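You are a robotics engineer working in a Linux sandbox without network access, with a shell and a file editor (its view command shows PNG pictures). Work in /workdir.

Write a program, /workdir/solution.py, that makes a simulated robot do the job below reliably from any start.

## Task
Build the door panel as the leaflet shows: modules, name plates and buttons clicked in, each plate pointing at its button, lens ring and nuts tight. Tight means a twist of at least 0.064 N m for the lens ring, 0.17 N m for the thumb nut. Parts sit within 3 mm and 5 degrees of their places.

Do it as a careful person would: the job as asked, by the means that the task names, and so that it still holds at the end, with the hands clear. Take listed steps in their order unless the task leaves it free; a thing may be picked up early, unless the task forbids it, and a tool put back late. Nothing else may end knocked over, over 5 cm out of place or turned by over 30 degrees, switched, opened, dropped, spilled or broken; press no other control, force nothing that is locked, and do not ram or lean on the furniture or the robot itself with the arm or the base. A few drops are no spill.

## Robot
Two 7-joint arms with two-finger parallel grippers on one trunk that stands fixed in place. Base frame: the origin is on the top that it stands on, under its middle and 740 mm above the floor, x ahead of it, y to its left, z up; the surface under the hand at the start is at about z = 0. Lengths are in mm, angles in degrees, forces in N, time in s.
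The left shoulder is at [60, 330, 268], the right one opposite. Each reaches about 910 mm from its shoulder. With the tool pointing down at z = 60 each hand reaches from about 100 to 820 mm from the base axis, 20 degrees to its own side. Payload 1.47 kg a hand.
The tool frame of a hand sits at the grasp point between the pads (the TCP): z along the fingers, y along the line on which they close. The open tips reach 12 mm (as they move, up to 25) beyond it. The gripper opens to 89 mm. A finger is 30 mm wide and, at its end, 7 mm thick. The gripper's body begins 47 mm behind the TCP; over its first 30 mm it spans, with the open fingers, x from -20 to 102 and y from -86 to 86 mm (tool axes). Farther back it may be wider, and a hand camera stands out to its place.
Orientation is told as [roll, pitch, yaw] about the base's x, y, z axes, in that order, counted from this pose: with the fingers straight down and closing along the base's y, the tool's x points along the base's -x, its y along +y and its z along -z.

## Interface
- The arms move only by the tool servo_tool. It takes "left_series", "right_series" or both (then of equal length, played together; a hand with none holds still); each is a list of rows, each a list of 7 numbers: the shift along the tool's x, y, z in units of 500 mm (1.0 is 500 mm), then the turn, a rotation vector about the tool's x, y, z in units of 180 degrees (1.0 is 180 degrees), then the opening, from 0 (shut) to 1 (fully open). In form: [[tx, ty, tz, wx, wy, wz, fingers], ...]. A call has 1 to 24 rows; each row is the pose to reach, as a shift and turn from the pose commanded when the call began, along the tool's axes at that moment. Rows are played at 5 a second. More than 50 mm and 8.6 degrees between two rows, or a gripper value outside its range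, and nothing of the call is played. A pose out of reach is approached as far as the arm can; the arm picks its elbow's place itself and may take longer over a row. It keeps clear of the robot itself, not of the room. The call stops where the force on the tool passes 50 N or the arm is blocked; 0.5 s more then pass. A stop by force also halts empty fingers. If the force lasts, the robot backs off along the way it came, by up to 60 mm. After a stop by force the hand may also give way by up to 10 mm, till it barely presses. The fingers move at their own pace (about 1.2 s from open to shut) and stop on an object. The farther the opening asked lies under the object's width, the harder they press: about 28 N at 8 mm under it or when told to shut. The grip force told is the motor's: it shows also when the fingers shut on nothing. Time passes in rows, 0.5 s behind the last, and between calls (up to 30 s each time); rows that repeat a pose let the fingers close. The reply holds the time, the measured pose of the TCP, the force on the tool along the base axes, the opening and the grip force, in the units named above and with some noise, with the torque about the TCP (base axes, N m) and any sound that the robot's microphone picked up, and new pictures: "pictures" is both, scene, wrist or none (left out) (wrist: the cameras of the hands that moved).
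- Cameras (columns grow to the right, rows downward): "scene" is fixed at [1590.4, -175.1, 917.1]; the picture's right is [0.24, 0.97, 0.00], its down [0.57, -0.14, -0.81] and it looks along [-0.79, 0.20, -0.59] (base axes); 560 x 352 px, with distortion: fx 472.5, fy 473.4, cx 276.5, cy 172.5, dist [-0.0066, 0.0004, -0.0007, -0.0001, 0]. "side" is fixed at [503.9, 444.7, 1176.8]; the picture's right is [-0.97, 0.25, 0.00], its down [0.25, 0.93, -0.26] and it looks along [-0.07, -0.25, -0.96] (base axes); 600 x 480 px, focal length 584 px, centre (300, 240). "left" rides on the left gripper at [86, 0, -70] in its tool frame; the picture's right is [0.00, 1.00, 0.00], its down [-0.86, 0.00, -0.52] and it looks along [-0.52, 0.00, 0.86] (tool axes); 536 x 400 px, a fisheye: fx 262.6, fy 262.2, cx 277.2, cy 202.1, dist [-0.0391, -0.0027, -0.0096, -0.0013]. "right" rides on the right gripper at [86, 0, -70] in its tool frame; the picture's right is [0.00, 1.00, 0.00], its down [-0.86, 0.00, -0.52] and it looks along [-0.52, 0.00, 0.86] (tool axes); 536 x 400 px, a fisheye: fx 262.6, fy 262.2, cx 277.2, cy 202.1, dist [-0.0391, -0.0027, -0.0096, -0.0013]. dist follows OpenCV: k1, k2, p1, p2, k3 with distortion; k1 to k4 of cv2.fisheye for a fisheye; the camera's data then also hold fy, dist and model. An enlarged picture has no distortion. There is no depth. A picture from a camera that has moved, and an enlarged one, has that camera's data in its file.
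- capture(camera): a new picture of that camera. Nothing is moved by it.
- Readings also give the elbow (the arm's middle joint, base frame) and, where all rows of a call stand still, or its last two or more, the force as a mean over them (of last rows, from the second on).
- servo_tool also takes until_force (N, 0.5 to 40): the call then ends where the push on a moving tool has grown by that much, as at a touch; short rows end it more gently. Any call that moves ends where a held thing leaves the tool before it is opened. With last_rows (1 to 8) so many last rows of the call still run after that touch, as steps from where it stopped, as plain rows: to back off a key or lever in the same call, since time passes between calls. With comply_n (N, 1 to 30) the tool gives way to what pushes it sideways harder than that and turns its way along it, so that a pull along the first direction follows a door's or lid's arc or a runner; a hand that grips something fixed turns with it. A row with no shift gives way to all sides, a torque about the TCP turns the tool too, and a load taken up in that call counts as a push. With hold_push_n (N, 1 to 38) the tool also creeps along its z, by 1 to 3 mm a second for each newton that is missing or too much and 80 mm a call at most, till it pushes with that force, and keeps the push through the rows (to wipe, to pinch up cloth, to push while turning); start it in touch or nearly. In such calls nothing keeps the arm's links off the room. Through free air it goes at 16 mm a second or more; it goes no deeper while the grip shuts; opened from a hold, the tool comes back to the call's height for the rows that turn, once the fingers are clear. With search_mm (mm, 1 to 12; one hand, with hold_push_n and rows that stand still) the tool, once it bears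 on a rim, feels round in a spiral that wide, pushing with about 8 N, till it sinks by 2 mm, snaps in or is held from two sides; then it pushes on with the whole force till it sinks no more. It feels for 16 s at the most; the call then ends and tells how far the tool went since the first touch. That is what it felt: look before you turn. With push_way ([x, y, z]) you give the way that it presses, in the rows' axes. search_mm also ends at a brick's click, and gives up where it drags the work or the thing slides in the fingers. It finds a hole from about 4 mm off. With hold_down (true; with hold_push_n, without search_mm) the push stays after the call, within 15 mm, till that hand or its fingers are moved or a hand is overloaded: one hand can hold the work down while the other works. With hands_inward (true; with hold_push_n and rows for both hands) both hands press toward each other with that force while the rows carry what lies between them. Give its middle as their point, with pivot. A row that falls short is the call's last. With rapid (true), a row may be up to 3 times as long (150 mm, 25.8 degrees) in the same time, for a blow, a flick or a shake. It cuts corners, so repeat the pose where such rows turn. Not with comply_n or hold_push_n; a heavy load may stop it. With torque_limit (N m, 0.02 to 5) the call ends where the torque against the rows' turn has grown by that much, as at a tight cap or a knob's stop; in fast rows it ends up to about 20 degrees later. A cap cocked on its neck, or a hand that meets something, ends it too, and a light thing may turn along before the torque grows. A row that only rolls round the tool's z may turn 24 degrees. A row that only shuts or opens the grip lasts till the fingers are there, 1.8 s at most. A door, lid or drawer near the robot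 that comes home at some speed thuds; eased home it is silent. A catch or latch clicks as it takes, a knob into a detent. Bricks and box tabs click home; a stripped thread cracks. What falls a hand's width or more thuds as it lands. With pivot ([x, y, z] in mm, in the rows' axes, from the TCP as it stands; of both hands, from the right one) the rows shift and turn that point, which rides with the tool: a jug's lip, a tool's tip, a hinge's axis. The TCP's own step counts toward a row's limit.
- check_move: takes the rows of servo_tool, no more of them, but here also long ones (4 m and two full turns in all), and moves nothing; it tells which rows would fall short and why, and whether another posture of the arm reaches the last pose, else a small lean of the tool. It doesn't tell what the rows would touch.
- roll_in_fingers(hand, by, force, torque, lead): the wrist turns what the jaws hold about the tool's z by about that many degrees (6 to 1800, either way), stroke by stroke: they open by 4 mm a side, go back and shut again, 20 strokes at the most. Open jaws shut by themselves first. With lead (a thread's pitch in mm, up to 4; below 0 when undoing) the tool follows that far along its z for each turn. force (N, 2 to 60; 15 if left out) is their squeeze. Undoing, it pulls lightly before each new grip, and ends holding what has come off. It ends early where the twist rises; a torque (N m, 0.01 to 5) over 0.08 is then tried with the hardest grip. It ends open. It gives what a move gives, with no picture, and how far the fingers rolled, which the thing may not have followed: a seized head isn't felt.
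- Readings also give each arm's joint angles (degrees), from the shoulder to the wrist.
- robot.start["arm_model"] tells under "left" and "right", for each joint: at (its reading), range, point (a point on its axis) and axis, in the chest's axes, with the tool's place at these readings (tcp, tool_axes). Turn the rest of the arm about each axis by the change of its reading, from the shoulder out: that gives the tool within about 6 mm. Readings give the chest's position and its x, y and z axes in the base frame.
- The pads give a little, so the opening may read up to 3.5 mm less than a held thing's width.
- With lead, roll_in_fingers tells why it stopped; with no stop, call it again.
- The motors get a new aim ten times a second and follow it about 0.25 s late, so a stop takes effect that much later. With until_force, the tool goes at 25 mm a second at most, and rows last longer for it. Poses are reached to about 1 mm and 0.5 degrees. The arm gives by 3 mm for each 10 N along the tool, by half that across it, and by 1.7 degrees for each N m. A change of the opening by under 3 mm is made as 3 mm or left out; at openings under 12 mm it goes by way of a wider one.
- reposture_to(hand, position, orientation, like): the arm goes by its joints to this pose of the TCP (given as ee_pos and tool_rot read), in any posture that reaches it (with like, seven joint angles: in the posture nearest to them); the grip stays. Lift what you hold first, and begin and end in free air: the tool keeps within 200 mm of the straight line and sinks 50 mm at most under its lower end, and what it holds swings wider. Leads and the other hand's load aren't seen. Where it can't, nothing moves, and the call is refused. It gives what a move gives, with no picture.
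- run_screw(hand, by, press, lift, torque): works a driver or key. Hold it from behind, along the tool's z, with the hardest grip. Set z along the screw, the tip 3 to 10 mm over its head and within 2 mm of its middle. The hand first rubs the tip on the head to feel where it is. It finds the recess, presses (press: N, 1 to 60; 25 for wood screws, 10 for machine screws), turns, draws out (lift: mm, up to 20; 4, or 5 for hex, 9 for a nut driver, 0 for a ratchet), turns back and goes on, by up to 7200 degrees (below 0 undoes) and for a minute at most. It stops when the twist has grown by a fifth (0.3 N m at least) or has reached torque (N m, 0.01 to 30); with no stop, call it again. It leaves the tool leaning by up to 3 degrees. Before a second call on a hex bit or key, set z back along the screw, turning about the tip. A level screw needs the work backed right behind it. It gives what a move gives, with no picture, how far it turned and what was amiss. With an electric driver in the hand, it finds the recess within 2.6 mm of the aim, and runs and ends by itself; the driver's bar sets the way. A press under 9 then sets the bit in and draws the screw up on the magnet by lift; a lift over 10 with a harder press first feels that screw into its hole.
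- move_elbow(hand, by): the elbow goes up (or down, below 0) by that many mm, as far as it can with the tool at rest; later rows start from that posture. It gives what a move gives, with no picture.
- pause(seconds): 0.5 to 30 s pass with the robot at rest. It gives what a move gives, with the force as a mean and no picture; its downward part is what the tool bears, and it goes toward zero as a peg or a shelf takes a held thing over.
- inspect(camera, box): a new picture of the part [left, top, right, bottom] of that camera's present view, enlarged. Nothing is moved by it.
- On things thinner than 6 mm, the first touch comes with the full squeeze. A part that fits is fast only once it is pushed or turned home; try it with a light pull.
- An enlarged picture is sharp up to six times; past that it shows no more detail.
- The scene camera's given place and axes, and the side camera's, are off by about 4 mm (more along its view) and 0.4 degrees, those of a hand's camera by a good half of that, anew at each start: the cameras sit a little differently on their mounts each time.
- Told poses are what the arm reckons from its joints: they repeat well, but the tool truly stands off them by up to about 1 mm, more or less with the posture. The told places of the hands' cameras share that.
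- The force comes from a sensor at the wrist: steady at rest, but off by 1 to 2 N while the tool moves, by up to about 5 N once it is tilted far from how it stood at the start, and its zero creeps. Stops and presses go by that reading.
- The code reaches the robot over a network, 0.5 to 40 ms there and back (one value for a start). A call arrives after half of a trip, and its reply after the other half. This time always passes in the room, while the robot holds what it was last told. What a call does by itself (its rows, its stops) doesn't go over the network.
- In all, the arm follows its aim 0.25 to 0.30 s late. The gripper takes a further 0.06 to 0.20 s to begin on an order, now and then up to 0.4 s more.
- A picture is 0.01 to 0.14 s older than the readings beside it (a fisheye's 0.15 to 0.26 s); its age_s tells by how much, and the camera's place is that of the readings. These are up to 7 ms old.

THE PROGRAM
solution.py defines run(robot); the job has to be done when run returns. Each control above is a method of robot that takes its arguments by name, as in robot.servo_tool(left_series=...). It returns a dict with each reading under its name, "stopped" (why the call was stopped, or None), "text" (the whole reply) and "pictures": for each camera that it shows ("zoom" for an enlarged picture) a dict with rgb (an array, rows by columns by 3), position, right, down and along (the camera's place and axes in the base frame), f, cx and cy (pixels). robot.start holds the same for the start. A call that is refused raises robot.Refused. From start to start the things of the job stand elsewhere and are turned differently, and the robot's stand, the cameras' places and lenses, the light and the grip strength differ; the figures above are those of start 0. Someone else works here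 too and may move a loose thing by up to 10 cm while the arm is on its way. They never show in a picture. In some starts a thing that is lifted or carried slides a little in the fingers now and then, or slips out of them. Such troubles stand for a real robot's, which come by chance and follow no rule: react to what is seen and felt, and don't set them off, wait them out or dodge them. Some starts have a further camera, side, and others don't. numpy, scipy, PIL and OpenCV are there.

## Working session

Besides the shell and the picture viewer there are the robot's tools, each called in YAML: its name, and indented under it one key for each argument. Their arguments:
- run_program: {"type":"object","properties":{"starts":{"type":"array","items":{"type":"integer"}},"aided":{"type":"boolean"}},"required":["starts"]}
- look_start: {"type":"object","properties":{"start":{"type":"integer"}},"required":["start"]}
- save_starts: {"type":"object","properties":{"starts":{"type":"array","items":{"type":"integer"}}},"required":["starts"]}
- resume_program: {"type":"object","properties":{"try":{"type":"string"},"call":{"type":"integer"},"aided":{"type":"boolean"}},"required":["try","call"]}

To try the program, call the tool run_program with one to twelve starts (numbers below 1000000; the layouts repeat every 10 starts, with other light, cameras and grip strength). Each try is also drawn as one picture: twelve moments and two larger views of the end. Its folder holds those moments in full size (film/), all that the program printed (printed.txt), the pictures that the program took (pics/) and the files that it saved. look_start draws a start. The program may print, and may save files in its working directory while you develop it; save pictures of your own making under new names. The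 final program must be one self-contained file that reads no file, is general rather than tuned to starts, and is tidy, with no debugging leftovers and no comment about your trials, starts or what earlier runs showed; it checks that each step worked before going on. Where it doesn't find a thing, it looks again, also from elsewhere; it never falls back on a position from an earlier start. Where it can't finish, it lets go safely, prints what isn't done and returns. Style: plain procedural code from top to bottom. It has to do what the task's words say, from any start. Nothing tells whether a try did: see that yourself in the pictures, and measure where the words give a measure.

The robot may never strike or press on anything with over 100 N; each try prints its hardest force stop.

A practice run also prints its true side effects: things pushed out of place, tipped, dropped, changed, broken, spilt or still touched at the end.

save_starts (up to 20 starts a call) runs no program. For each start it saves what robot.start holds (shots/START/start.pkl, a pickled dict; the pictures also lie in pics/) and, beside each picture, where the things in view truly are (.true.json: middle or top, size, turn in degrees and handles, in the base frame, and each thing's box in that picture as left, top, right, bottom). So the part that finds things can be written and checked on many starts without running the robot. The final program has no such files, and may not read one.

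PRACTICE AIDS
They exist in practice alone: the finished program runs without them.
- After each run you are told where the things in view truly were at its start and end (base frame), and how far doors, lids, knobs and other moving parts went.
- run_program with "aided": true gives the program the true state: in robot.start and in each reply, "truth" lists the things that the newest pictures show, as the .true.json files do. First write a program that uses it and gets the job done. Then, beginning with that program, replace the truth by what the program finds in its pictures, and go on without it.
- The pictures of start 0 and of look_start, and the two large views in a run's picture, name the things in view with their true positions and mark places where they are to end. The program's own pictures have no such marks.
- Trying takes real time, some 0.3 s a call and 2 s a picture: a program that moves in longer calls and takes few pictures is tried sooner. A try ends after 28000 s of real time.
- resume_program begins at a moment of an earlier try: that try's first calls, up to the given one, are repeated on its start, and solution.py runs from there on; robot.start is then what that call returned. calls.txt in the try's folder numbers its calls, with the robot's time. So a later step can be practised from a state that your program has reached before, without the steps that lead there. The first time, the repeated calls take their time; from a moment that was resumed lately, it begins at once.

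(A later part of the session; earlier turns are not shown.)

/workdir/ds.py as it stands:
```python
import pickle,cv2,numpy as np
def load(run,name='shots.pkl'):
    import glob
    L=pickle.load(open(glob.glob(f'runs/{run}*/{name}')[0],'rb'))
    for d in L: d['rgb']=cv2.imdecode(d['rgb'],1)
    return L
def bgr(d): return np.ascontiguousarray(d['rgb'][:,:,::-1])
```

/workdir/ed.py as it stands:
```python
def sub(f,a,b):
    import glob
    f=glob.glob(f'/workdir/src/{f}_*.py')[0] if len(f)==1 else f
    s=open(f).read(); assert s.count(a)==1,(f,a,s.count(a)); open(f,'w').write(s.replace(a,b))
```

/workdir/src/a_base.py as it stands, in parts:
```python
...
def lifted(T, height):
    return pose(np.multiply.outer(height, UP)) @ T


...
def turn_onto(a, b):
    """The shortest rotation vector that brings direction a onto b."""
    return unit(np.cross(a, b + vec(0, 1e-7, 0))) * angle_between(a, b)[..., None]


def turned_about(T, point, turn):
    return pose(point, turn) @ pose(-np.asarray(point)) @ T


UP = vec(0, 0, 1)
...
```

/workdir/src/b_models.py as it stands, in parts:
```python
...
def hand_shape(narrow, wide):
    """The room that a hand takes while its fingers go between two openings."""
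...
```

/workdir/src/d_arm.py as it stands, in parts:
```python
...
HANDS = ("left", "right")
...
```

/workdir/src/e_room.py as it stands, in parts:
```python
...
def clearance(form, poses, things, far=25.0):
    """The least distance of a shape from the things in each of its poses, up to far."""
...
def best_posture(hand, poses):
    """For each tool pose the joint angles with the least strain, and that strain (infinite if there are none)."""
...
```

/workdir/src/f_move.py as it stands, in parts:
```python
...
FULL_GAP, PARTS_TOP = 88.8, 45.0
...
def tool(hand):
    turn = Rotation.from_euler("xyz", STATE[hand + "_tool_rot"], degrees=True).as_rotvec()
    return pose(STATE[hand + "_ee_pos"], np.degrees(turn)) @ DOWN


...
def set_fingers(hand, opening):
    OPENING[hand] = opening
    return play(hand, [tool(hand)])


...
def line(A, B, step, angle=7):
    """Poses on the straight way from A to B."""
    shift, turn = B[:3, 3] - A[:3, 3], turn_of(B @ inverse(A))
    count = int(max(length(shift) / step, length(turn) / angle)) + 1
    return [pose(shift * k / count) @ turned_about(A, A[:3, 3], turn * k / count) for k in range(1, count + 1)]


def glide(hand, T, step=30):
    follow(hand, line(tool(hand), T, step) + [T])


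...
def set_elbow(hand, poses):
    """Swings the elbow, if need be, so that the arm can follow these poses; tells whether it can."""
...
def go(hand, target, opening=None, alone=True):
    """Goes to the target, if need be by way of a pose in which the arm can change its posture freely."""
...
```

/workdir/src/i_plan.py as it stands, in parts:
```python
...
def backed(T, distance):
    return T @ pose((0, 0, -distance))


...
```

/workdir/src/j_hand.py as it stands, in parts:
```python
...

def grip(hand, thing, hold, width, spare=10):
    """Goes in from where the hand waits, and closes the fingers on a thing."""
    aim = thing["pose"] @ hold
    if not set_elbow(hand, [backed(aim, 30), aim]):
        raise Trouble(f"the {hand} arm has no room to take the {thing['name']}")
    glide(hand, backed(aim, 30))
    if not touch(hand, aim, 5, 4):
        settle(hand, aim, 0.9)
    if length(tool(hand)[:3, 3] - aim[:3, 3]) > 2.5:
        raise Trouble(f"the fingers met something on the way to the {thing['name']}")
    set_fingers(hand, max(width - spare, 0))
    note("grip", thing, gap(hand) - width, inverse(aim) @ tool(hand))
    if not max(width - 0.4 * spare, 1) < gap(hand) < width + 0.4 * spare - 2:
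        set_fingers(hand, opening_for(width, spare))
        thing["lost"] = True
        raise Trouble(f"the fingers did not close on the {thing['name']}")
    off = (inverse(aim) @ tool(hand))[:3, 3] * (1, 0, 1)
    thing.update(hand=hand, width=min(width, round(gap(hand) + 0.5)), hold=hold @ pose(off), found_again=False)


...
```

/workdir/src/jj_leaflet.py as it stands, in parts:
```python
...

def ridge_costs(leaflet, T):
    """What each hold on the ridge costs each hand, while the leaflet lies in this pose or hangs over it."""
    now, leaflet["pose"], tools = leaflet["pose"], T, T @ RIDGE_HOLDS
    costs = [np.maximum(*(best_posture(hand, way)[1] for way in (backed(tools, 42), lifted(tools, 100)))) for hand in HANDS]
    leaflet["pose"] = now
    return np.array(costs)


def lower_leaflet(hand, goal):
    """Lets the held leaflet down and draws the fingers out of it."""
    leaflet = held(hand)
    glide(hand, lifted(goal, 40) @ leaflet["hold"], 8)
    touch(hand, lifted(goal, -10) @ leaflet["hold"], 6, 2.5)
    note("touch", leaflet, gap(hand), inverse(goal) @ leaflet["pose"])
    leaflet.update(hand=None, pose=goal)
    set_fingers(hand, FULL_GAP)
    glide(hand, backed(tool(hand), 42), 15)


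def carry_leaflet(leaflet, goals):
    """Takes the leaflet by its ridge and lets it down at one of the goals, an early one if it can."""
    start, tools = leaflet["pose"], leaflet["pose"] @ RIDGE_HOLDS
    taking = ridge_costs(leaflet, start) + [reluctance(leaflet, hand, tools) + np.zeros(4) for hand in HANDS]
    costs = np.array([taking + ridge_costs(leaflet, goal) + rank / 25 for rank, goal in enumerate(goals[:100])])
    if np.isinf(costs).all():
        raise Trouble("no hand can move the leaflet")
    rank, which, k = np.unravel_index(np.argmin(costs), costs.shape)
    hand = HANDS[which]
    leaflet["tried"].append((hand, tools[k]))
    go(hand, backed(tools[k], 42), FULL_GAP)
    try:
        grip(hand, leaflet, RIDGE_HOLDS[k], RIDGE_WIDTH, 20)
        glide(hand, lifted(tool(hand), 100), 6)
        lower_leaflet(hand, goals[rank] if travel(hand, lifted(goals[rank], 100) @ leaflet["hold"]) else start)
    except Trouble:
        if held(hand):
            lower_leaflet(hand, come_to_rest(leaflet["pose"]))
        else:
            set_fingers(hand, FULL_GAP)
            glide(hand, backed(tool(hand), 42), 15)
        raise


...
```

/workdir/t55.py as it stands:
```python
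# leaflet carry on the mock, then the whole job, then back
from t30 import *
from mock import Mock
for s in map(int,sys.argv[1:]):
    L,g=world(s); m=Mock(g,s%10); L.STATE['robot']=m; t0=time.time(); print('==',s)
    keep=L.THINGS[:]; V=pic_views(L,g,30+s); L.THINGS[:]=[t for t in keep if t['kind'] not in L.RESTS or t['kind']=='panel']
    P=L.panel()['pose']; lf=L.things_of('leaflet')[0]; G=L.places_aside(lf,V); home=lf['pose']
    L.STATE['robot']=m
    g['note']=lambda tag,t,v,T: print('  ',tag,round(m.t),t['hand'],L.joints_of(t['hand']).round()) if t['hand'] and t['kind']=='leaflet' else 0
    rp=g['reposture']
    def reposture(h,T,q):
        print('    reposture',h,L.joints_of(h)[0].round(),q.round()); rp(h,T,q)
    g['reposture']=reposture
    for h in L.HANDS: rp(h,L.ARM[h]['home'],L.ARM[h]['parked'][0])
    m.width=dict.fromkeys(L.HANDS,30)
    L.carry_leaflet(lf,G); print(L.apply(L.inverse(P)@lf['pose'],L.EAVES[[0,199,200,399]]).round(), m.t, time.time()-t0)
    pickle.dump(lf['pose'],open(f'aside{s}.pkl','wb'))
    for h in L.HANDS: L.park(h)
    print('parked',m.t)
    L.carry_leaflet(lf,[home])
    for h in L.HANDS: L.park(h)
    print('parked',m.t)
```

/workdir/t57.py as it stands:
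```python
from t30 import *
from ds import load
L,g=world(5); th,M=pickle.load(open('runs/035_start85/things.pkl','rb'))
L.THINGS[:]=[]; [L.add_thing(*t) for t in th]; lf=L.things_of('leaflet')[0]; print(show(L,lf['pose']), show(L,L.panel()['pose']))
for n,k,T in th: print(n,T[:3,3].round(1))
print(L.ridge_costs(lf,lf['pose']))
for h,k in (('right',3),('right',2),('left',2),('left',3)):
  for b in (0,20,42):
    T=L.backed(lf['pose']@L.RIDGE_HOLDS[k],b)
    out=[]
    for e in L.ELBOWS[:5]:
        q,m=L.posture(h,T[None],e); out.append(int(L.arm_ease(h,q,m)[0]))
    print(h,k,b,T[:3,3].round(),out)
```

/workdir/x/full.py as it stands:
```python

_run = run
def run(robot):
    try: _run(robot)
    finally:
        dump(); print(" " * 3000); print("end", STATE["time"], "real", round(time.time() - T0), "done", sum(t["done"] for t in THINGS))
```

```bash
cd /workdir; python3 - <<'EOF'
from ed import sub
f='src/jj_leaflet.py'
sub(f,'''def ridge_costs(leaflet, T):''','''def before_ridge(tools):
    """Where the tool waits outside the leaflet: tipped forward, so that the wrist needs less room behind it."""
    tools = backed(tools, 45)
    return turned_about(tools, tools[..., :3, 3], 0.22 * turn_onto(tools[..., :3, 2], -UP))


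def ridge_costs(leaflet, T):''')
sub(f,'''    costs = [np.maximum(*(best_posture(hand, way)[1] for way in (backed(tools, 42), lifted(tools, 100)))) for hand in HANDS]
''','''    stops = before_ridge(tools), backed(tools, 15), lifted(tools, 100)
    costs = [np.max([best_posture(hand, stop)[1] for stop in stops], 0) for hand in HANDS]
''')
sub(f,'''def lower_leaflet(hand, goal):
    """Lets the held leaflet down and draws the fingers out of it."""''','''def leave_ridge(hand):
    set_fingers(hand, FULL_GAP)
    outside = before_ridge(tool(hand))
    glide(hand, backed(tool(hand), 15), 15)
    glide(hand, outside, 8)


def lower_leaflet(hand, goal):
    """Lets the held leaflet down and draws the fingers out of it."""''')
sub(f,'''    set_fingers(hand, FULL_GAP)
    glide(hand, backed(tool(hand), 42), 15)


def carry''','''    leave_ridge(hand)


def carry''')
sub(f,'''            set_fingers(hand, FULL_GAP)
            glide(hand, backed(tool(hand), 42), 15)
''','''            leave_ridge(hand)
''')
sub(f,'go(hand, backed(tools[k], 42), FULL_GAP)','go(hand, before_ridge(tools[k]), FULL_GAP)')
sub(f,'RIDGE_WIDTH, 20)','RIDGE_WIDTH, 20, 15)')
sub('j','''def grip(hand, thing, hold, width, spare=10):
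    """Goes in from where the hand waits, and closes the fingers on a thing."""
    aim = thing["pose"] @ hold
    if not set_elbow(hand, [backed(aim, 30), aim]):''','''def grip(hand, thing, hold, width, spare=10, run_up=30):
    """Goes in from where the hand waits, and closes the fingers on a thing."""
    aim = thing["pose"] @ hold
    if not set_elbow(hand, [backed(aim, run_up), aim]):''')
sub('j','''    glide(hand, backed(aim, 30))
    if not touch''','''    glide(hand, backed(aim, run_up))
    if not touch''')
EOF
cat >> t57.py <<'EOF'
T=lf['pose']@L.RIDGE_HOLDS; print(L.clearance(L.hand_shape(89,89),np.array(L.line(L.before_ridge(T[3]),L.backed(T[3],15),4)+[T[3]]),[lf]).round(1))
EOF
python3 t57.py | sed -n '9,10p;$p'; (python3 t55.py 5 2>&1 | tail -30) & (python3 t55.py 8 2>&1 | tail -30 > o1.txt); wait; cat o1.txt
```

```text
[[inf inf  0. inf]
 [inf inf inf  0.]]
[24.1 25.  21.4 18.2 15.7 14.8 14.8 14.7 14.7]
== 5
    reposture right [ 20. -40.  67. 158. -47.  51.  12.] [ 90. -14.   0. 154. -70.  81.  29.]
    reposture right [ 88. -18.   1. 154. -85.  95.  26.] [ 61. -20.  25. 154. -82.  87.  25.]
   touch 45 right [[ 74.  45.  36. 104. -51. 133.  58.]]
[[-225.  389.   -6.]
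 [ 193.  426.   -8.]
 [-202.  127.   -6.]
 [ 216.  163.   -8.]] 48.10000000000012 14.895407676696777
parked 53.90000000000019
    reposture right [ 66.  39.  48. 102. -48. 124.  57.] [ 84.  31.  25. 103. -41. 116.  49.]
   touch 93 right [[ 78.   3.  10. 153. -84.  93.  46.]]
    reposture right [ 58. -40. -28. 112. -18. 104.  23.] [  8. -32.   0. 113.  -0.  99.   0.]
parked 103.60000000000072
== 8
   touch 26 right [[ -1.  50. -17.  86.  46. 133. -48.]]
[[-210.  409.   -5.]
 [ 210.  409.   -4.]
 [-210.  146.   -8.]
 [ 210.  146.   -8.]] 29.499999999999943 14.173449277877808
parked 32.399999999999935
   touch 54 right [[ -6.  37. -35. 109.  61. 129. -56.]]
parked 60.40000000000025
```

```bash
cd /workdir; python3 t35.py 5 2>&1 | tail; ./build.sh; awk 'length>125 {print FILENAME": "FNR": "length}' solution.py | wc -l; wc solution.py; python3 -m pyflakes solution.py 2>&1 | head; cat build.sh; ./build.sh x/dbg.py x/full.py
```

```text
== 5
  back [32. 27. 44. 38. 32. 27. 44. 38. 33. 28. 33. 39. 32. 27. 33. 38.] [ -5. -23.  18.] [-0.  0.  7.] [13. -3.  0.]
  sim 743 calls 254 cpu 37
5
  2029  12952 100152 solution.py
python3.13: No module named pyflakes
#!/bin/bash
# ./build.sh            -> final solution.py (development hooks stripped)
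# ./build.sh x/foo.py   -> src + experiment files
if [ $# -eq 0 ]; then cat src/*.py | grep -v -E '^\s*(note|say|checkpoint)\(' > solution.py; else cat src/*.py "$@" > solution.py; fi
```

run_program:
  starts: [95,105,98,90,91,96,97,99]

```text
start 95: the program ran to its end; ended at 1557 s after 863 calls; force stops 0; side effects: none; picture: runs/036_start95/film.png
truly, at the start (base frame, mm): side rail middle [421.0, 149.0, 23.0], turned -54.0 degrees; end block middle [441.0, 266.0, 16.0], turned 133.0 degrees; side rail middle [541.0, 124.0, 23.0], turned -40.0 degrees; end block middle [212.0, 454.0, 10.0], turned 86.0 degrees; camera module middle [531.0, -321.0, 18.0], turned 139.0 degrees; speaker module middle [684.0, -264.0, 23.0], turned -127.0 degrees; reader module middle [662.0, -114.0, 23.0], turned 132.0 degrees; lens ring middle [728.0, -177.0, 14.0], turned 135.0 degrees; white name plate middle [126.0, 209.0, 16.0], turned 32.0 degrees; call button middle [285.0, 230.0, 16.0], turned -9.0 degrees; yellow name plate middle [237.0, 131.0, 16.0], turned 135.0 degrees; call button middle [240.0, 219.0, 16.0], turned 135.0 degrees; green name plate middle [165.0, 185.0, 16.0], turned -68.0 degrees; call button middle [223.0, 266.0, 16.0], turned 148.0 degrees; thumb nut middle [223.0, 329.0, 16.0], turned 135.0 degrees; thumb nut middle [308.0, 420.0, 8.0], turned -113.0 degrees
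truly, at the end (base frame, mm): side rail middle [399.0, -25.0, 53.0], turned 135.0 degrees; end block middle [523.0, -98.0, 48.0], turned -44.0 degrees; side rail middle [449.0, 25.0, 53.0], turned -45.0 degrees; end block middle [326.0, 99.0, 48.0], turned 135.0 degrees; camera module middle [496.0, -72.0, 38.0], turned 136.0 degrees; speaker module middle [459.0, -35.0, 35.0], turned 135.0 degrees; reader module middle [427.0, -4.0, 35.0], turned 135.0 degrees; white name plate middle [405.0, 34.0, 46.0], turned 135.0 degrees; call button middle [337.0, 63.0, 46.0], turned -109.0 degrees; yellow name plate middle [381.0, 58.0, 46.0], turned 135.0 degrees; call button middle [361.0, 39.0, 46.0], turned 35.0 degrees; green name plate middle [357.0, 83.0, 46.0], turned 135.0 degrees; call button middle [385.0, 15.0, 46.0], turned -132.0 degrees; thumb nut middle [322.0, 102.0, 66.0], turned 45.0 degrees; thumb nut middle [526.0, -102.0, 66.0], turned 18.0 degrees; panel leaflet middle [499.0, -192.0, 109.0], turned 172.0 degrees
                                                                                                                                                                                                                                                                                                                                                                                                                                                                                                                                                                                                                                                                                                                                                                                                                                                                                                                                                                                                                                                                                                                                                                                                                                                                                                                                                                                                       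                                                                                                                                                                                                                                                                                                                                                                                                                                                                                                                                                                                                                                                                                                                                                                                                                                                                                                                                                                                                                                                                                                                                                               
end 1556.9 real 2294 done 16

start 105: the program ran to its end; ended at 1570 s after 857 calls; force stops 0; side effects: none; picture: runs/036_start105/film.png
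truly, at the start (base frame, mm): side rail middle [421.0, 149.0, 23.0], turned -54.0 degrees; end block middle [441.0, 266.0, 16.0], turned 133.0 degrees; side rail middle [541.0, 124.0, 23.0], turned -40.0 degrees; end block middle [212.0, 454.0, 10.0], turned 86.0 degrees; camera module middle [531.0, -320.0, 18.0], turned 139.0 degrees; speaker module middle [684.0, -264.0, 23.0], turned -127.0 degrees; reader module middle [662.0, -113.0, 23.0], turned 132.0 degrees; lens ring middle [728.0, -177.0, 14.0], turned 135.0 degrees; white name plate middle [126.0, 209.0, 16.0], turned 32.0 degrees; call button middle [285.0, 230.0, 16.0], turned -9.0 degrees; yellow name plate middle [237.0, 131.0, 16.0], turned 135.0 degrees; call button middle [240.0, 219.0, 16.0], turned 135.0 degrees; green name plate middle [165.0, 185.0, 16.0], turned -68.0 degrees; call button middle [223.0, 266.0, 16.0], turned 148.0 degrees; thumb nut middle [223.0, 329.0, 16.0], turned 135.0 degrees; thumb nut middle [308.0, 420.0, 8.0], turned -113.0 degrees
truly, at the end (base frame, mm): side rail middle [399.0, -25.0, 53.0], turned 135.0 degrees; end block middle [522.0, -98.0, 48.0], turned -45.0 degrees; side rail middle [449.0, 25.0, 53.0], turned -45.0 degrees; end block middle [325.0, 98.0, 48.0], turned 135.0 degrees; camera module middle [496.0, -72.0, 38.0], turned 134.0 degrees; speaker module middle [459.0, -35.0, 35.0], turned 135.0 degrees; reader module middle [427.0, -4.0, 35.0], turned 135.0 degrees; lens ring middle [496.0, -72.0, 56.0], turned 177.0 degrees; white name plate middle [405.0, 34.0, 46.0], turned 135.0 degrees; call button middle [385.0, 15.0, 46.0], turned -109.0 degrees; yellow name plate middle [380.0, 58.0, 46.0], turned 135.0 degrees; call button middle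 [337.0, 63.0, 46.0], turned 16.0 degrees; green name plate middle [356.0, 82.0, 46.0], turned 135.0 degrees; call button middle [361.0, 39.0, 46.0], turned -152.0 degrees; thumb nut middle [322.0, 102.0, 66.0], turned -73.0 degrees; thumb nut middle [526.0, -102.0, 66.0], turned 176.0 degrees
                                                                                                                                                                                                                                                                                                                                                                                                                                                                                                                                                                                                                                                                                                                                                                                                                                                                                                                                                                                                                                                                                                                                                                                                                                                                                                                                                                                                                                                                                                                                                                                                                                                                                                                                                                                                                                                                                                                                                                                                                                                                                                                                                                                         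                                                                                                                                                                                                                                                                                                                                                                             
end 1570.0 real 2448 done 16

start 98: the program ran to its end; ended at 2501 s after 1731 calls; force stops 0; side effects: none; picture: runs/036_start98/film.png
truly, at the start (base frame, mm): side rail middle [733.0, -108.0, 23.0], turned 134.0 degrees; end block middle [398.0, 270.0, 18.0], turned 36.0 degrees; side rail middle [804.0, -56.0, 7.0], turned -45.0 degrees; end block middle [25.0, 134.0, 10.0], turned 43.0 degrees; camera module middle [588.0, -265.0, 26.0], turned -108.0 degrees; speaker module middle [654.0, -258.0, 23.0], turned 137.0 degrees; reader module middle [661.0, -110.0, 23.0], turned 135.0 degrees; lens ring middle [711.0, -164.0, 14.0], turned 44.0 degrees; white name plate middle [106.0, 48.0, 8.0], turned -45.0 degrees; call button middle [280.0, 199.0, 16.0], turned 14.0 degrees; yellow name plate middle [237.0, 131.0, 16.0], turned 135.0 degrees; call button middle [240.0, 219.0, 16.0], turned 135.0 degrees; green name plate middle [194.0, 173.0, 16.0], turned 135.0 degrees; call button middle [167.0, 280.0, 16.0], turned -36.0 degrees; thumb nut middle [212.0, 332.0, 16.0], turned -137.0 degrees; thumb nut middle [245.0, 421.0, 8.0], turned -88.0 degrees
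truly, at the end (base frame, mm): side rail middle [399.0, -26.0, 53.0], turned 135.0 degrees; end block middle [326.0, 99.0, 48.0], turned 135.0 degrees; side rail middle [449.0, 24.0, 53.0], turned -45.0 degrees; end block middle [485.0, -50.0, 72.0], turned -76.0 degrees; camera module middle [496.0, -72.0, 38.0], turned -45.0 degrees; speaker module middle [459.0, -35.0, 35.0], turned 135.0 degrees; reader module middle [427.0, -4.0, 35.0], turned 135.0 degrees; lens ring middle [496.0, -72.0, 56.0], turned 47.0 degrees; white name plate middle [405.0, 34.0, 46.0], turned 135.0 degrees; call button middle [361.0, 38.0, 46.0], turned -63.0 degrees; yellow name plate middle [381.0, 58.0, 46.0], turned 135.0 degrees; call button middle [337.0, 62.0, 46.0], turned -163.0 degrees; green name plate middle [357.0, 82.0, 46.0], turned 135.0 degrees; call button middle [385.0, 14.0, 46.0], turned 64.0 degrees; thumb nut middle [212.0, 332.0, 16.0], turned -137.0 degrees; thumb nut middle [245.0, 421.0, 8.0], turned -88.0 degrees
                                                                                                                                                                                                                                                                                                                                                                                                                                                                                                                                                                                                                                                                                                                                                                                                                                                                                                                                                                                                                                                                                                                                                                                                                                                                                                                                                                                                              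                                                                                                                                                                                                                                                                                                                                                                                                                                                                                                                                                                                                                                                                                                                                                                                                                                                                                                                                                                                                                                                                                                                                                        
end 2500.8 real 3166 done 13

start 90: the program ran to its end; ended at 1420 s after 698 calls; force stops 0; side effects: none; picture: runs/036_start90/film.png
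truly, at the start (base frame, mm): side rail middle [494.0, 70.0, 23.0], turned 135.0 degrees; end block middle [174.0, 449.0, 10.0], turned -173.0 degrees; side rail middle [603.0, 110.0, 20.0], turned 147.0 degrees; end block middle [403.0, 329.0, 10.0], turned -125.0 degrees; camera module middle [550.0, -263.0, 24.0], turned -177.0 degrees; speaker module middle [724.0, -294.0, 19.0], turned 144.0 degrees; reader module middle [625.0, -130.0, 23.0], turned 138.0 degrees; lens ring middle [718.0, -204.0, 14.0], turned 111.0 degrees; white name plate middle [146.0, 178.0, 16.0], turned 90.0 degrees; call button middle [300.0, 153.0, 16.0], turned 153.0 degrees; yellow name plate middle [237.0, 131.0, 16.0], turned 135.0 degrees; call button middle [244.0, 186.0, 16.0], turned 96.0 degrees; green name plate middle [85.0, 6.0, 8.0], turned 23.0 degrees; call button middle [167.0, 259.0, 16.0], turned -46.0 degrees; thumb nut middle [211.0, 317.0, 16.0], turned -88.0 degrees; thumb nut middle [236.0, 356.0, 16.0], turned 149.0 degrees
truly, at the end (base frame, mm): side rail middle [399.0, -25.0, 53.0], turned 135.0 degrees; end block middle [522.0, -99.0, 48.0], turned -44.0 degrees; side rail middle [449.0, 25.0, 53.0], turned -45.0 degrees; end block middle [326.0, 99.0, 48.0], turned 135.0 degrees; camera module middle [496.0, -72.0, 38.0], turned 134.0 degrees; speaker module middle [459.0, -35.0, 35.0], turned 135.0 degrees; reader module middle [427.0, -4.0, 35.0], turned 135.0 degrees; lens ring middle [496.0, -72.0, 56.0], turned 16.0 degrees; white name plate middle [405.0, 34.0, 46.0], turned 135.0 degrees; call button middle [337.0, 62.0, 46.0], turned 73.0 degrees; yellow name plate middle [381.0, 58.0, 46.0], turned 135.0 degrees; call button middle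 [361.0, 38.0, 46.0], turned 136.0 degrees; green name plate middle [357.0, 82.0, 46.0], turned 134.0 degrees; call button middle [385.0, 14.0, 46.0], turned 47.0 degrees; thumb nut middle [322.0, 101.0, 66.0], turned -135.0 degrees; thumb nut middle [526.0, -102.0, 66.0], turned -161.0 degrees
                                                                                                                                                                                                                                                                                                                                                                                                                                                                                                                                                                                                                                                                                                                                                                                                                                                                                                                                                                                                                                                                                                                                                                                                                                                                                                                                                                                                                                                                                                                                                                                                                                                                                                                                                                                                                                                                                                                                                                                                                                                                                                                                                                                        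                                                                                                                                                                                                                                                                                                                                                                              
end 1420.4 real 2278 done 16

start 91: the program ran to its end; ended at 1481 s after 750 calls; force stops 0; side effects: none; picture: runs/036_start91/film.png
truly, at the start (base frame, mm): side rail middle [494.0, 70.0, 23.0], turned 135.0 degrees; end block middle [410.0, 304.0, 16.0], turned 123.0 degrees; side rail middle [610.0, 72.0, 23.0], turned -26.0 degrees; end block middle [291.0, 303.0, 18.0], turned 135.0 degrees; camera module middle [580.0, -191.0, 26.0], turned 135.0 degrees; speaker module middle [500.0, -300.0, 15.0], turned 2.0 degrees; reader module middle [641.0, -119.0, 23.0], turned -149.0 degrees; lens ring middle [701.0, -214.0, 14.0], turned -59.0 degrees; white name plate middle [65.0, 210.0, 9.0], turned 65.0 degrees; call button middle [290.0, 167.0, 16.0], turned 42.0 degrees; yellow name plate middle [237.0, 131.0, 16.0], turned 135.0 degrees; call button middle [242.0, 257.0, 16.0], turned -54.0 degrees; green name plate middle [194.0, 173.0, 16.0], turned 135.0 degrees; call button middle [151.0, 269.0, 16.0], turned -112.0 degrees; thumb nut middle [228.0, 313.0, 16.0], turned -117.0 degrees; thumb nut middle [258.0, 415.0, 11.0], turned -141.0 degrees
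truly, at the end (base frame, mm): side rail middle [399.0, -25.0, 53.0], turned 135.0 degrees; end block middle [325.0, 99.0, 48.0], turned 135.0 degrees; side rail middle [449.0, 25.0, 53.0], turned -45.0 degrees; end block middle [523.0, -98.0, 48.0], turned -45.0 degrees; camera module middle [496.0, -72.0, 38.0], turned 134.0 degrees; speaker module middle [459.0, -35.0, 35.0], turned -45.0 degrees; reader module middle [427.0, -4.0, 35.0], turned 135.0 degrees; lens ring middle [496.0, -72.0, 56.0], turned -177.0 degrees; white name plate middle [405.0, 34.0, 46.0], turned 135.0 degrees; call button middle [361.0, 39.0, 46.0], turned 125.0 degrees; yellow name plate middle [381.0, 58.0, 46.0], turned 134.0 degrees; call button middle [337.0, 63.0, 46.0], turned -51.0 degrees; green name plate middle [356.0, 82.0, 46.0], turned 135.0 degrees; call button middle [385.0, 15.0, 46.0], turned -29.0 degrees; thumb nut middle [322.0, 102.0, 66.0], turned -63.0 degrees; thumb nut middle [526.0, -102.0, 66.0], turned -114.0 degrees
                                                                                                                                                                                                                                                                                                                                                                                                                                                                                                                                                                                                                                                                                                                                                                                                                                                                                                                                                                                                                                                                                                                                                                                                                                                                                                                                                                                                          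                                                                                                                                                                                                                                                                                                                                                                                                                                                                                                                                                                                                                                                                                                                                                                                                                                                                                                                                                                                                                                                                                                                                                            
end 1481.5 real 2337 done 16

start 96: the program ran to its end; ended at 1377 s after 714 calls; force stops 0; side effects: none; picture: runs/036_start96/film.png
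truly, at the start (base frame, mm): side rail middle [333.0, 146.0, 23.0], turned 138.0 degrees; end block middle [350.0, 321.0, 10.0], turned -137.0 degrees; side rail middle [641.0, -44.0, 23.0], turned -76.0 degrees; end block middle [500.0, 155.0, 13.0], turned -146.0 degrees; camera module middle [458.0, -393.0, 18.0], turned -147.0 degrees; speaker module middle [791.0, -363.0, 15.0], turned -176.0 degrees; reader module middle [640.0, -227.0, 23.0], turned 91.0 degrees; lens ring middle [728.0, -247.0, 14.0], turned 135.0 degrees; white name plate middle [139.0, 145.0, 16.0], turned -43.0 degrees; call button middle [283.0, 106.0, 16.0], turned 135.0 degrees; yellow name plate middle [237.0, 60.0, 16.0], turned 135.0 degrees; call button middle [240.0, 149.0, 16.0], turned 135.0 degrees; green name plate middle [182.0, 93.0, 16.0], turned -103.0 degrees; call button middle [180.0, 208.0, 16.0], turned -148.0 degrees; thumb nut middle [223.0, 258.0, 16.0], turned 135.0 degrees; thumb nut middle [196.0, 317.0, 8.0], turned 117.0 degrees
truly, at the end (base frame, mm): side rail middle [399.0, -96.0, 53.0], turned 135.0 degrees; end block middle [522.0, -170.0, 48.0], turned -45.0 degrees; side rail middle [449.0, -47.0, 53.0], turned -45.0 degrees; end block middle [325.0, 27.0, 48.0], turned 135.0 degrees; camera module middle [496.0, -143.0, 38.0], turned 135.0 degrees; speaker module middle [459.0, -106.0, 35.0], turned 135.0 degrees; reader module middle [427.0, -75.0, 35.0], turned -45.0 degrees; lens ring middle [496.0, -143.0, 56.0], turned 117.0 degrees; white name plate middle [405.0, -37.0, 46.0], turned 135.0 degrees; call button middle [361.0, -32.0, 46.0], turned -123.0 degrees; yellow name plate middle [381.0, -13.0, 46.0], turned 136.0 degrees;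 call button middle [337.0, -8.0, 46.0], turned -163.0 degrees; green name plate middle [357.0, 11.0, 46.0], turned 135.0 degrees; call button middle [385.0, -56.0, 46.0], turned -85.0 degrees; thumb nut middle [322.0, 31.0, 66.0], turned -54.0 degrees; thumb nut middle [526.0, -173.0, 66.0], turned 69.0 degrees
                                                                                                                                                                                                                                                                                                                                                                                                                                                                                                                                                                                                                                                                                                                                                                                                                                                                                                                                                                                                                                                                                                                                                                                                                                                                                                                                                                                                                                                                                                                                                                                                                                                                                                                                                                                                                                                                                                                                                                                                                                                                                                                                                                      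                                                                                                                                                                                                                                                                                                                                                                                                
end 1376.8 real 2081 done 16

start 97: the program ran to its end; ended at 1252 s after 970 calls; force stops 0; side effects: none; picture: runs/036_start97/film.png
truly, at the start (base frame, mm): side rail middle [494.0, 70.0, 23.0], turned 135.0 degrees; end block middle [444.0, 246.0, 18.0], turned -61.0 degrees; side rail middle [572.0, 110.0, 23.0], turned 112.0 degrees; end block middle [291.0, 303.0, 18.0], turned 135.0 degrees; camera module middle [580.0, -191.0, 26.0], turned 135.0 degrees; speaker module middle [635.0, -242.0, 23.0], turned -100.0 degrees; reader module middle [753.0, -88.0, 23.0], turned 122.0 degrees; lens ring middle [690.0, -161.0, 14.0], turned 45.0 degrees; white name plate middle [69.0, 124.0, 8.0], turned 36.0 degrees; call button middle [271.0, 182.0, 16.0], turned -165.0 degrees; yellow name plate middle [293.0, 141.0, 16.0], turned -70.0 degrees; call button middle [240.0, 219.0, 16.0], turned 135.0 degrees; green name plate middle [182.0, 182.0, 16.0], turned 63.0 degrees; call button middle [203.0, 291.0, 16.0], turned -154.0 degrees; thumb nut middle [221.0, 344.0, 16.0], turned 45.0 degrees; thumb nut middle [243.0, 382.0, 16.0], turned -15.0 degrees
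truly, at the end (base frame, mm): side rail middle [494.0, 70.0, 23.0], turned 135.0 degrees; end block middle [444.0, 247.0, 18.0], turned -61.0 degrees; side rail middle [572.0, 110.0, 23.0], turned 112.0 degrees; end block middle [291.0, 303.0, 18.0], turned 135.0 degrees; camera module middle [495.0, -72.0, 39.0], turned -45.0 degrees; speaker module middle [459.0, -35.0, 35.0], turned 135.0 degrees; reader module middle [433.0, -1.0, 48.0], turned 45.0 degrees; lens ring middle [690.0, -161.0, 14.0], turned 45.0 degrees; white name plate middle [69.0, 124.0, 8.0], turned 36.0 degrees; call button middle [271.0, 183.0, 16.0], turned -165.0 degrees; yellow name plate middle [293.0, 141.0, 16.0], turned -70.0 degrees; call button middle [240.0, 219.0, 16.0], turned 135.0 degrees; green name plate middle [182.0, 183.0, 16.0], turned 63.0 degrees; call button middle [203.0, 291.0, 16.0], turned -154.0 degrees; thumb nut middle [221.0, 344.0, 16.0], turned 45.0 degrees; thumb nut middle [243.0, 382.0, 16.0], turned -15.0 degrees
                                                                                                                                                                                                                                                                                                                                                                                                                                                                                                                                                                                                                                                                                                                                                                                                                                                                                                                                                                                                                                                                                                                                                                                                                                                                                                                                                                                                          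                                                                                                                                                                                                                                                                                                                                                                                                                                                                                                                                                                                                                                                                                                                                                                                                                                                                                                                                                                                                                                                                                                                                                             
end 1251.8 real 1536 done 2

start 99: the program ran to its end; ended at 827 s after 577 calls; force stops 6, the hardest at 61 N; side effects: none; picture: runs/036_start99/film.png
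truly, at the start (base frame, mm): side rail middle [494.0, -1.0, 23.0], turned 135.0 degrees; end block middle [403.0, 152.0, 18.0], turned -58.0 degrees; side rail middle [634.0, 16.0, 20.0], turned -60.0 degrees; end block middle [375.0, 252.0, 17.0], turned 167.0 degrees; camera module middle [601.0, -272.0, 26.0], turned -95.0 degrees; speaker module middle [685.0, -437.0, 15.0], turned -50.0 degrees; reader module middle [749.0, -152.0, 23.0], turned -77.0 degrees; lens ring middle [716.0, -257.0, 14.0], turned 22.0 degrees; white name plate middle [102.0, 193.0, 12.0], turned 77.0 degrees; call button middle [285.0, 127.0, 16.0], turned -154.0 degrees; yellow name plate middle [237.0, 60.0, 16.0], turned 135.0 degrees; call button middle [220.0, 161.0, 16.0], turned -171.0 degrees; green name plate middle [103.0, -15.0, 8.0], turned -16.0 degrees; call button middle [193.0, 221.0, 16.0], turned -114.0 degrees; thumb nut middle [223.0, 258.0, 16.0], turned 135.0 degrees; thumb nut middle [207.0, 390.0, 8.0], turned 118.0 degrees
truly, at the end (base frame, mm): side rail middle [494.0, 0.0, 23.0], turned 135.0 degrees; end block middle [404.0, 152.0, 18.0], turned -58.0 degrees; side rail middle [635.0, 17.0, 20.0], turned -60.0 degrees; end block middle [375.0, 252.0, 17.0], turned 167.0 degrees; camera module middle [496.0, -143.0, 38.0], turned 134.0 degrees; speaker module middle [459.0, -106.0, 36.0], turned -45.0 degrees; reader module middle [427.0, -75.0, 35.0], turned -45.0 degrees; lens ring middle [496.0, -143.0, 56.0], turned -76.0 degrees; white name plate middle [101.0, 193.0, 12.0], turned 77.0 degrees; call button middle [285.0, 127.0, 16.0], turned -154.0 degrees; yellow name plate middle [237.0, 60.0, 16.0], turned 135.0 degrees; call button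 middle [220.0, 161.0, 16.0], turned -171.0 degrees; green name plate middle [404.0, -37.0, 46.0], turned 135.0 degrees; call button middle [193.0, 221.0, 16.0], turned -114.0 degrees; thumb nut middle [223.0, 258.0, 16.0], turned 135.0 degrees; thumb nut middle [207.0, 390.0, 8.0], turned 118.0 degrees
                                                                                                                                                                                                                                                                                                                                                                                                                                                                                                                                                                                                                                                                                                                                                                                                                                                                                                                                                                                                                                                                                                                                                                                                                                                                                                                                                                                                                                                                                                                                                                                                                                                                                                                                                                                                                                                                                                                                                                                                                                                                                                                                                                               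                                                                                                                                                                                                                                                                                                                                                                                         
end 827.1 real 1353 done 4
```

```bash
cd /workdir; cp solution.py old/sol_036.py; ./lg.py runs/036_start99 | cut -c1-200 | head -60
```

```text
   214 camera 0.66 d[ 601.1 -271.5 8. ] r[ -0. 0. -94.3]
   214 block 0.60 d[406.3 148.3 7.9] r[ 0.1 -0.4 -57.7]
   214 speaker 0.57 d[ 685. -436.3 0. ] r[ -0. -0. -50.1]
   214 rail 0.57 d[494.6 0.2 8. ] r[ 0. 0. 135.]
   214 block 0.53 d[369.8 251.8 6.5] r[ 6.1 11. 166.4]
   214 rail 0.48 d[633.2 15.1 6. ] r[ -6.8 1.2 -60.2]
   264 reader 0.51 d[ 746.3 -152.3 12.5] r[ -2.9 4.7 -76.6]
   331 button 0.62 d[193.2 221.1 7.5] r[ -0. 0. 135.1]
   331 button 0.57 d[220. 160.5 7.5] r[ -0. 0. 134.9]
   331 ring 0.55 d[ 716.2 -256.7 8. ] r[ 0. 0. 135.1]
   331 nut 0.53 d[222.9 257.6 8. ] r[ 0. 0. 134.9]
   331 nut 0.51 d[207.2 389.7 0. ] r[ 0. 0. 135.]
   331 button 0.48 d[285. 126.4 7.5] r[ 0. 0. 135.1]
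   331 white plate 0.47 d[102.7 -15.5 0. ] r[ -0. -0. -15.6]
   331 yellow plate 0.46 d[237. 59.6 8. ] r[ -0. 0. 134.8]
camera t=331 right c2.1 w54 A[ 7 547 49 0 0 78] B[ 22 479 65 0 0 -67]
speaker t=402 right c2.0 w54 A[-10 634 41 0 0 -40] B[ 29 458 65 0 0 -74]
   reposture REFUSED right [ 141. -19. -109.] [29. 6. 0.] True 122.0
reader t=438 right c4.5 w36 A[ 14 707 48 1 -10 -1] B[ 14 612 43 3 -15 11]
   454 in hand 0.70 d[-2.8 -0.5 5. ] r[-0.7 4.6 -0. ]
reader t=461 right c3.7 w54 A[ 15 616 52 -15 -3 100] B[ 36 447 68 -15 -2 99]
ring t=499 right c3.4 w29 A[ 6 660 37 0 0 49] B[ 23 475 81 0 0 -68]
   reposture REFUSED right [ 153. -13. -128.] [23. 8. 0.] True 128.0 +S R714.0 R1.0
white plate t=604 right c5.5 w30 A[ 83 318 35 15 -2 -99] B[ 40 454 75 -15 -1 95]
!! STOP 648.5 servo_tool {} stops so far: 1, the hardest at 61 N | stopped in row 2 (right hand): the force on the tool passed its limit at 61 N (the readings are from af
white plate: the white plate did not click in
   659 seated 0.30 d[-0. -0.1 1.7] r[ 0.3 0. -0. ]
!! STOP 673.6 servo_tool {} stops so far: 2, the hardest at 61 N | stopped in row 3 (right hand): the force on the tool passed its limit at 50 N (the readings are from af
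white plate: the right hand was stopped in row 3 (right hand): the force on the tool passed its limit at 50 N (the readings are from after the stop); the commanded pose i
!! STOP 696.7 servo_tool {} stops so far: 3, the hardest at 61 N | stopped in row 2 (right hand): the force on the tool passed its limit at 51 N (the readings are from af
white plate: the white plate did not click in
!! STOP 719.5 servo_tool {} stops so far: 4, the hardest at 61 N | stopped in row 3 (right hand): the force on the tool passed its limit at 50 N (the readings are from af
white plate: the right hand was stopped in row 3 (right hand): the force on the tool passed its limit at 50 N (the readings are from after the stop); the commanded pose i
white plate: the white plate did not click in
!! STOP 768.2 servo_tool {} stops so far: 5, the hardest at 61 N | stopped in row 2 (right hand): the force on the tool passed its limit at 52 N (the readings are from af
white plate: the white plate did not click in
!! STOP 792.8 servo_tool {} stops so far: 6, the hardest at 61 N | stopped in row 2 (right hand): the force on the tool passed its limit at 51 N (the readings are from af
white plate: the white plate did not click in
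white plate: the white plate did not click in
Giving up: the white plate did not click in. Parts not in place: white plate, yellow plate, green plate, button, button, button, rail, rail, block, block, nut, nut
end 827.1 real 1353 done 4
```

```bash
cd /workdir; ./lg.py runs/036_start97 | cut -c1-170 | sed -n '17,60p'; echo ======; ./lg.py runs/036_start98 | cut -c1-170 | sed -n '32,75p'
```

```text
camera t=209 right c1.6 w54 A[ 14 545 49 0 0 -59] B[ 29 510 65 0 0 -74]
camera: the camera slipped out of the fingers
   261 camera 0.67 d[ 581.8 -192.5 8. ] r[ -0. -0. -44.9]
camera t=261 right c2.5 w54 A[ 15 536 52 -13 -7 120] B[ 30 509 67 14 4 -75]
speaker t=307 right c0.4 w54 A[ 9 582 49 0 0 71] B[ 37 496 65 0 0 -81]
reader t=346 left c5.9 w54 A[-31 800 54 -13 -26 153] B[-42 507 68 1 30 -3] +S?d[-7.1 -0.7 12.5
   406 seated 0.09 d[-0. 0. -0.2] r[-0.1 0. 0.1]
reader: the reader does not seem to be in its seat
   429 seated 0.08 d[ 0. -0. -0.3] r[ 0. -0.3 0.5]
reader: the reader is not in sight
reader: the reader is not in sight
reader: the reader is not in sight
reader: the reader is not in sight
reader: the reader is not in sight
reader: the reader is not in sight
reader: the reader is not in sight
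Giving up: the reader is not in sight. Parts not in place: reader, ring, white plate, yellow plate, green plate, button, button, button, rail, rail, block, block, nut, nu
end 1251.8 real 1536 done 2
======
   1036 rail 0.35 d[793. -65.4 7. ] r[-84.9 35.3 -35.3]
rail t=1036 left c11.4 w10 A[-27 793 34 -9 -29 162] B[-39 496 243 -52 0 27]
   1059 confirm 0.34 d[1. 0. 0.3] r[ 0. 0.1 -0. ]
rail t=1104 right c0.4 w3 A[ 72 562 51 0 0 -77] B[ 42 533 80 0 0 93]
block t=1127 right c0.6 w32 A[ 60 694 40 1 0 -114] B[ 59 506 75 0 0 -14]
block t=1157 right c1.9 w32 A[ 94 468 39 0 0 39] B[ 26 520 81 0 0 19]
block: the block slipped out of the fingers
   1174 seated 0.08 d[-0.1 0. 7.4] r[-0.2 -0.1 -0.2]
block: the block is not in sight
block: the block is not in sight
block: the block is not in sight
block: the block is not in sight
block: the block is not in sight
block: the block is not in sight
block: the block is not in sight
Giving up: the block is not in sight. Parts not in place: block, nut, nut
end 2500.8 real 3166 done 13
```

```bash
cd /workdir && ls && wc -l src/*.py && ls runs | tail -20
```

```text
aside5.pkl
aside8.pkl
ba0.py
build.sh
cal7.npy
cand30.pkl
cand31.pkl
cand32.pkl
cand33.pkl
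cand34.pkl
cand35.pkl
cand36.pkl
cand37.pkl
cand38.pkl
cand39.pkl
dev.py
ds.py
e1.py
e2.py
e3.py
e4.py
e5.py
e6.py
ed.py
goals5.pkl
goals8.pkl
kin.py
layouts.json
lg.py
mk.sh
mk2.sh
mock.py
mont.py
mounts.pkl
mounts2.pkl
o1.txt
o2.py
o2.txt
old
ortho.py
pics
res.py
runs
scene0.pkl
shot.py
shots
solution.py
src
start0
t1.py
t10.py
t11.py
t12.py
t13.py
t14.py
t15.py
t16.py
t17.py
t18.py
t19.py
t2.py
t20.py
t21.py
t22.py
t23.py
t24.py
t25.py
t26.py
t3.py
t30.py
t31.py
t32.py
t33.py
t34.py
t35.py
t36.py
t37.py
t38.py
t39.py
t4.py
t40.py
t41.py
t42.py
t43.py
t44.py
t45.py
t46.py
t47.py
t48.py
t49.py
t5.py
t50.py
t51.py
t52.py
t53.py
t54.py
t55.py
t56.py
t57.py
t6.py
t7.py
t8.py
t9.py
tri.py
truth.py
tune.py
v
x
xlib.py
    97 src/a_base.py
   181 src/b_models.py
   160 src/c_fit.py
    84 src/d_arm.py
    87 src/e_room.py
   239 src/f_move.py
   100 src/g_find.py
    61 src/g_look.py
   278 src/h_scene.py
   174 src/i_plan.py
   182 src/j_hand.py
   140 src/jj_leaflet.py
   262 src/k_build.py
  2045 total
030_start80
031_start76
032_start5
032_start8
033_start5
034_start5
034_start8
035_start82
035_start83
035_start84
035_start85
035_start88
036_start105
036_start90
036_start91
036_start95
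036_start96
036_start97
036_start98
036_start99
```

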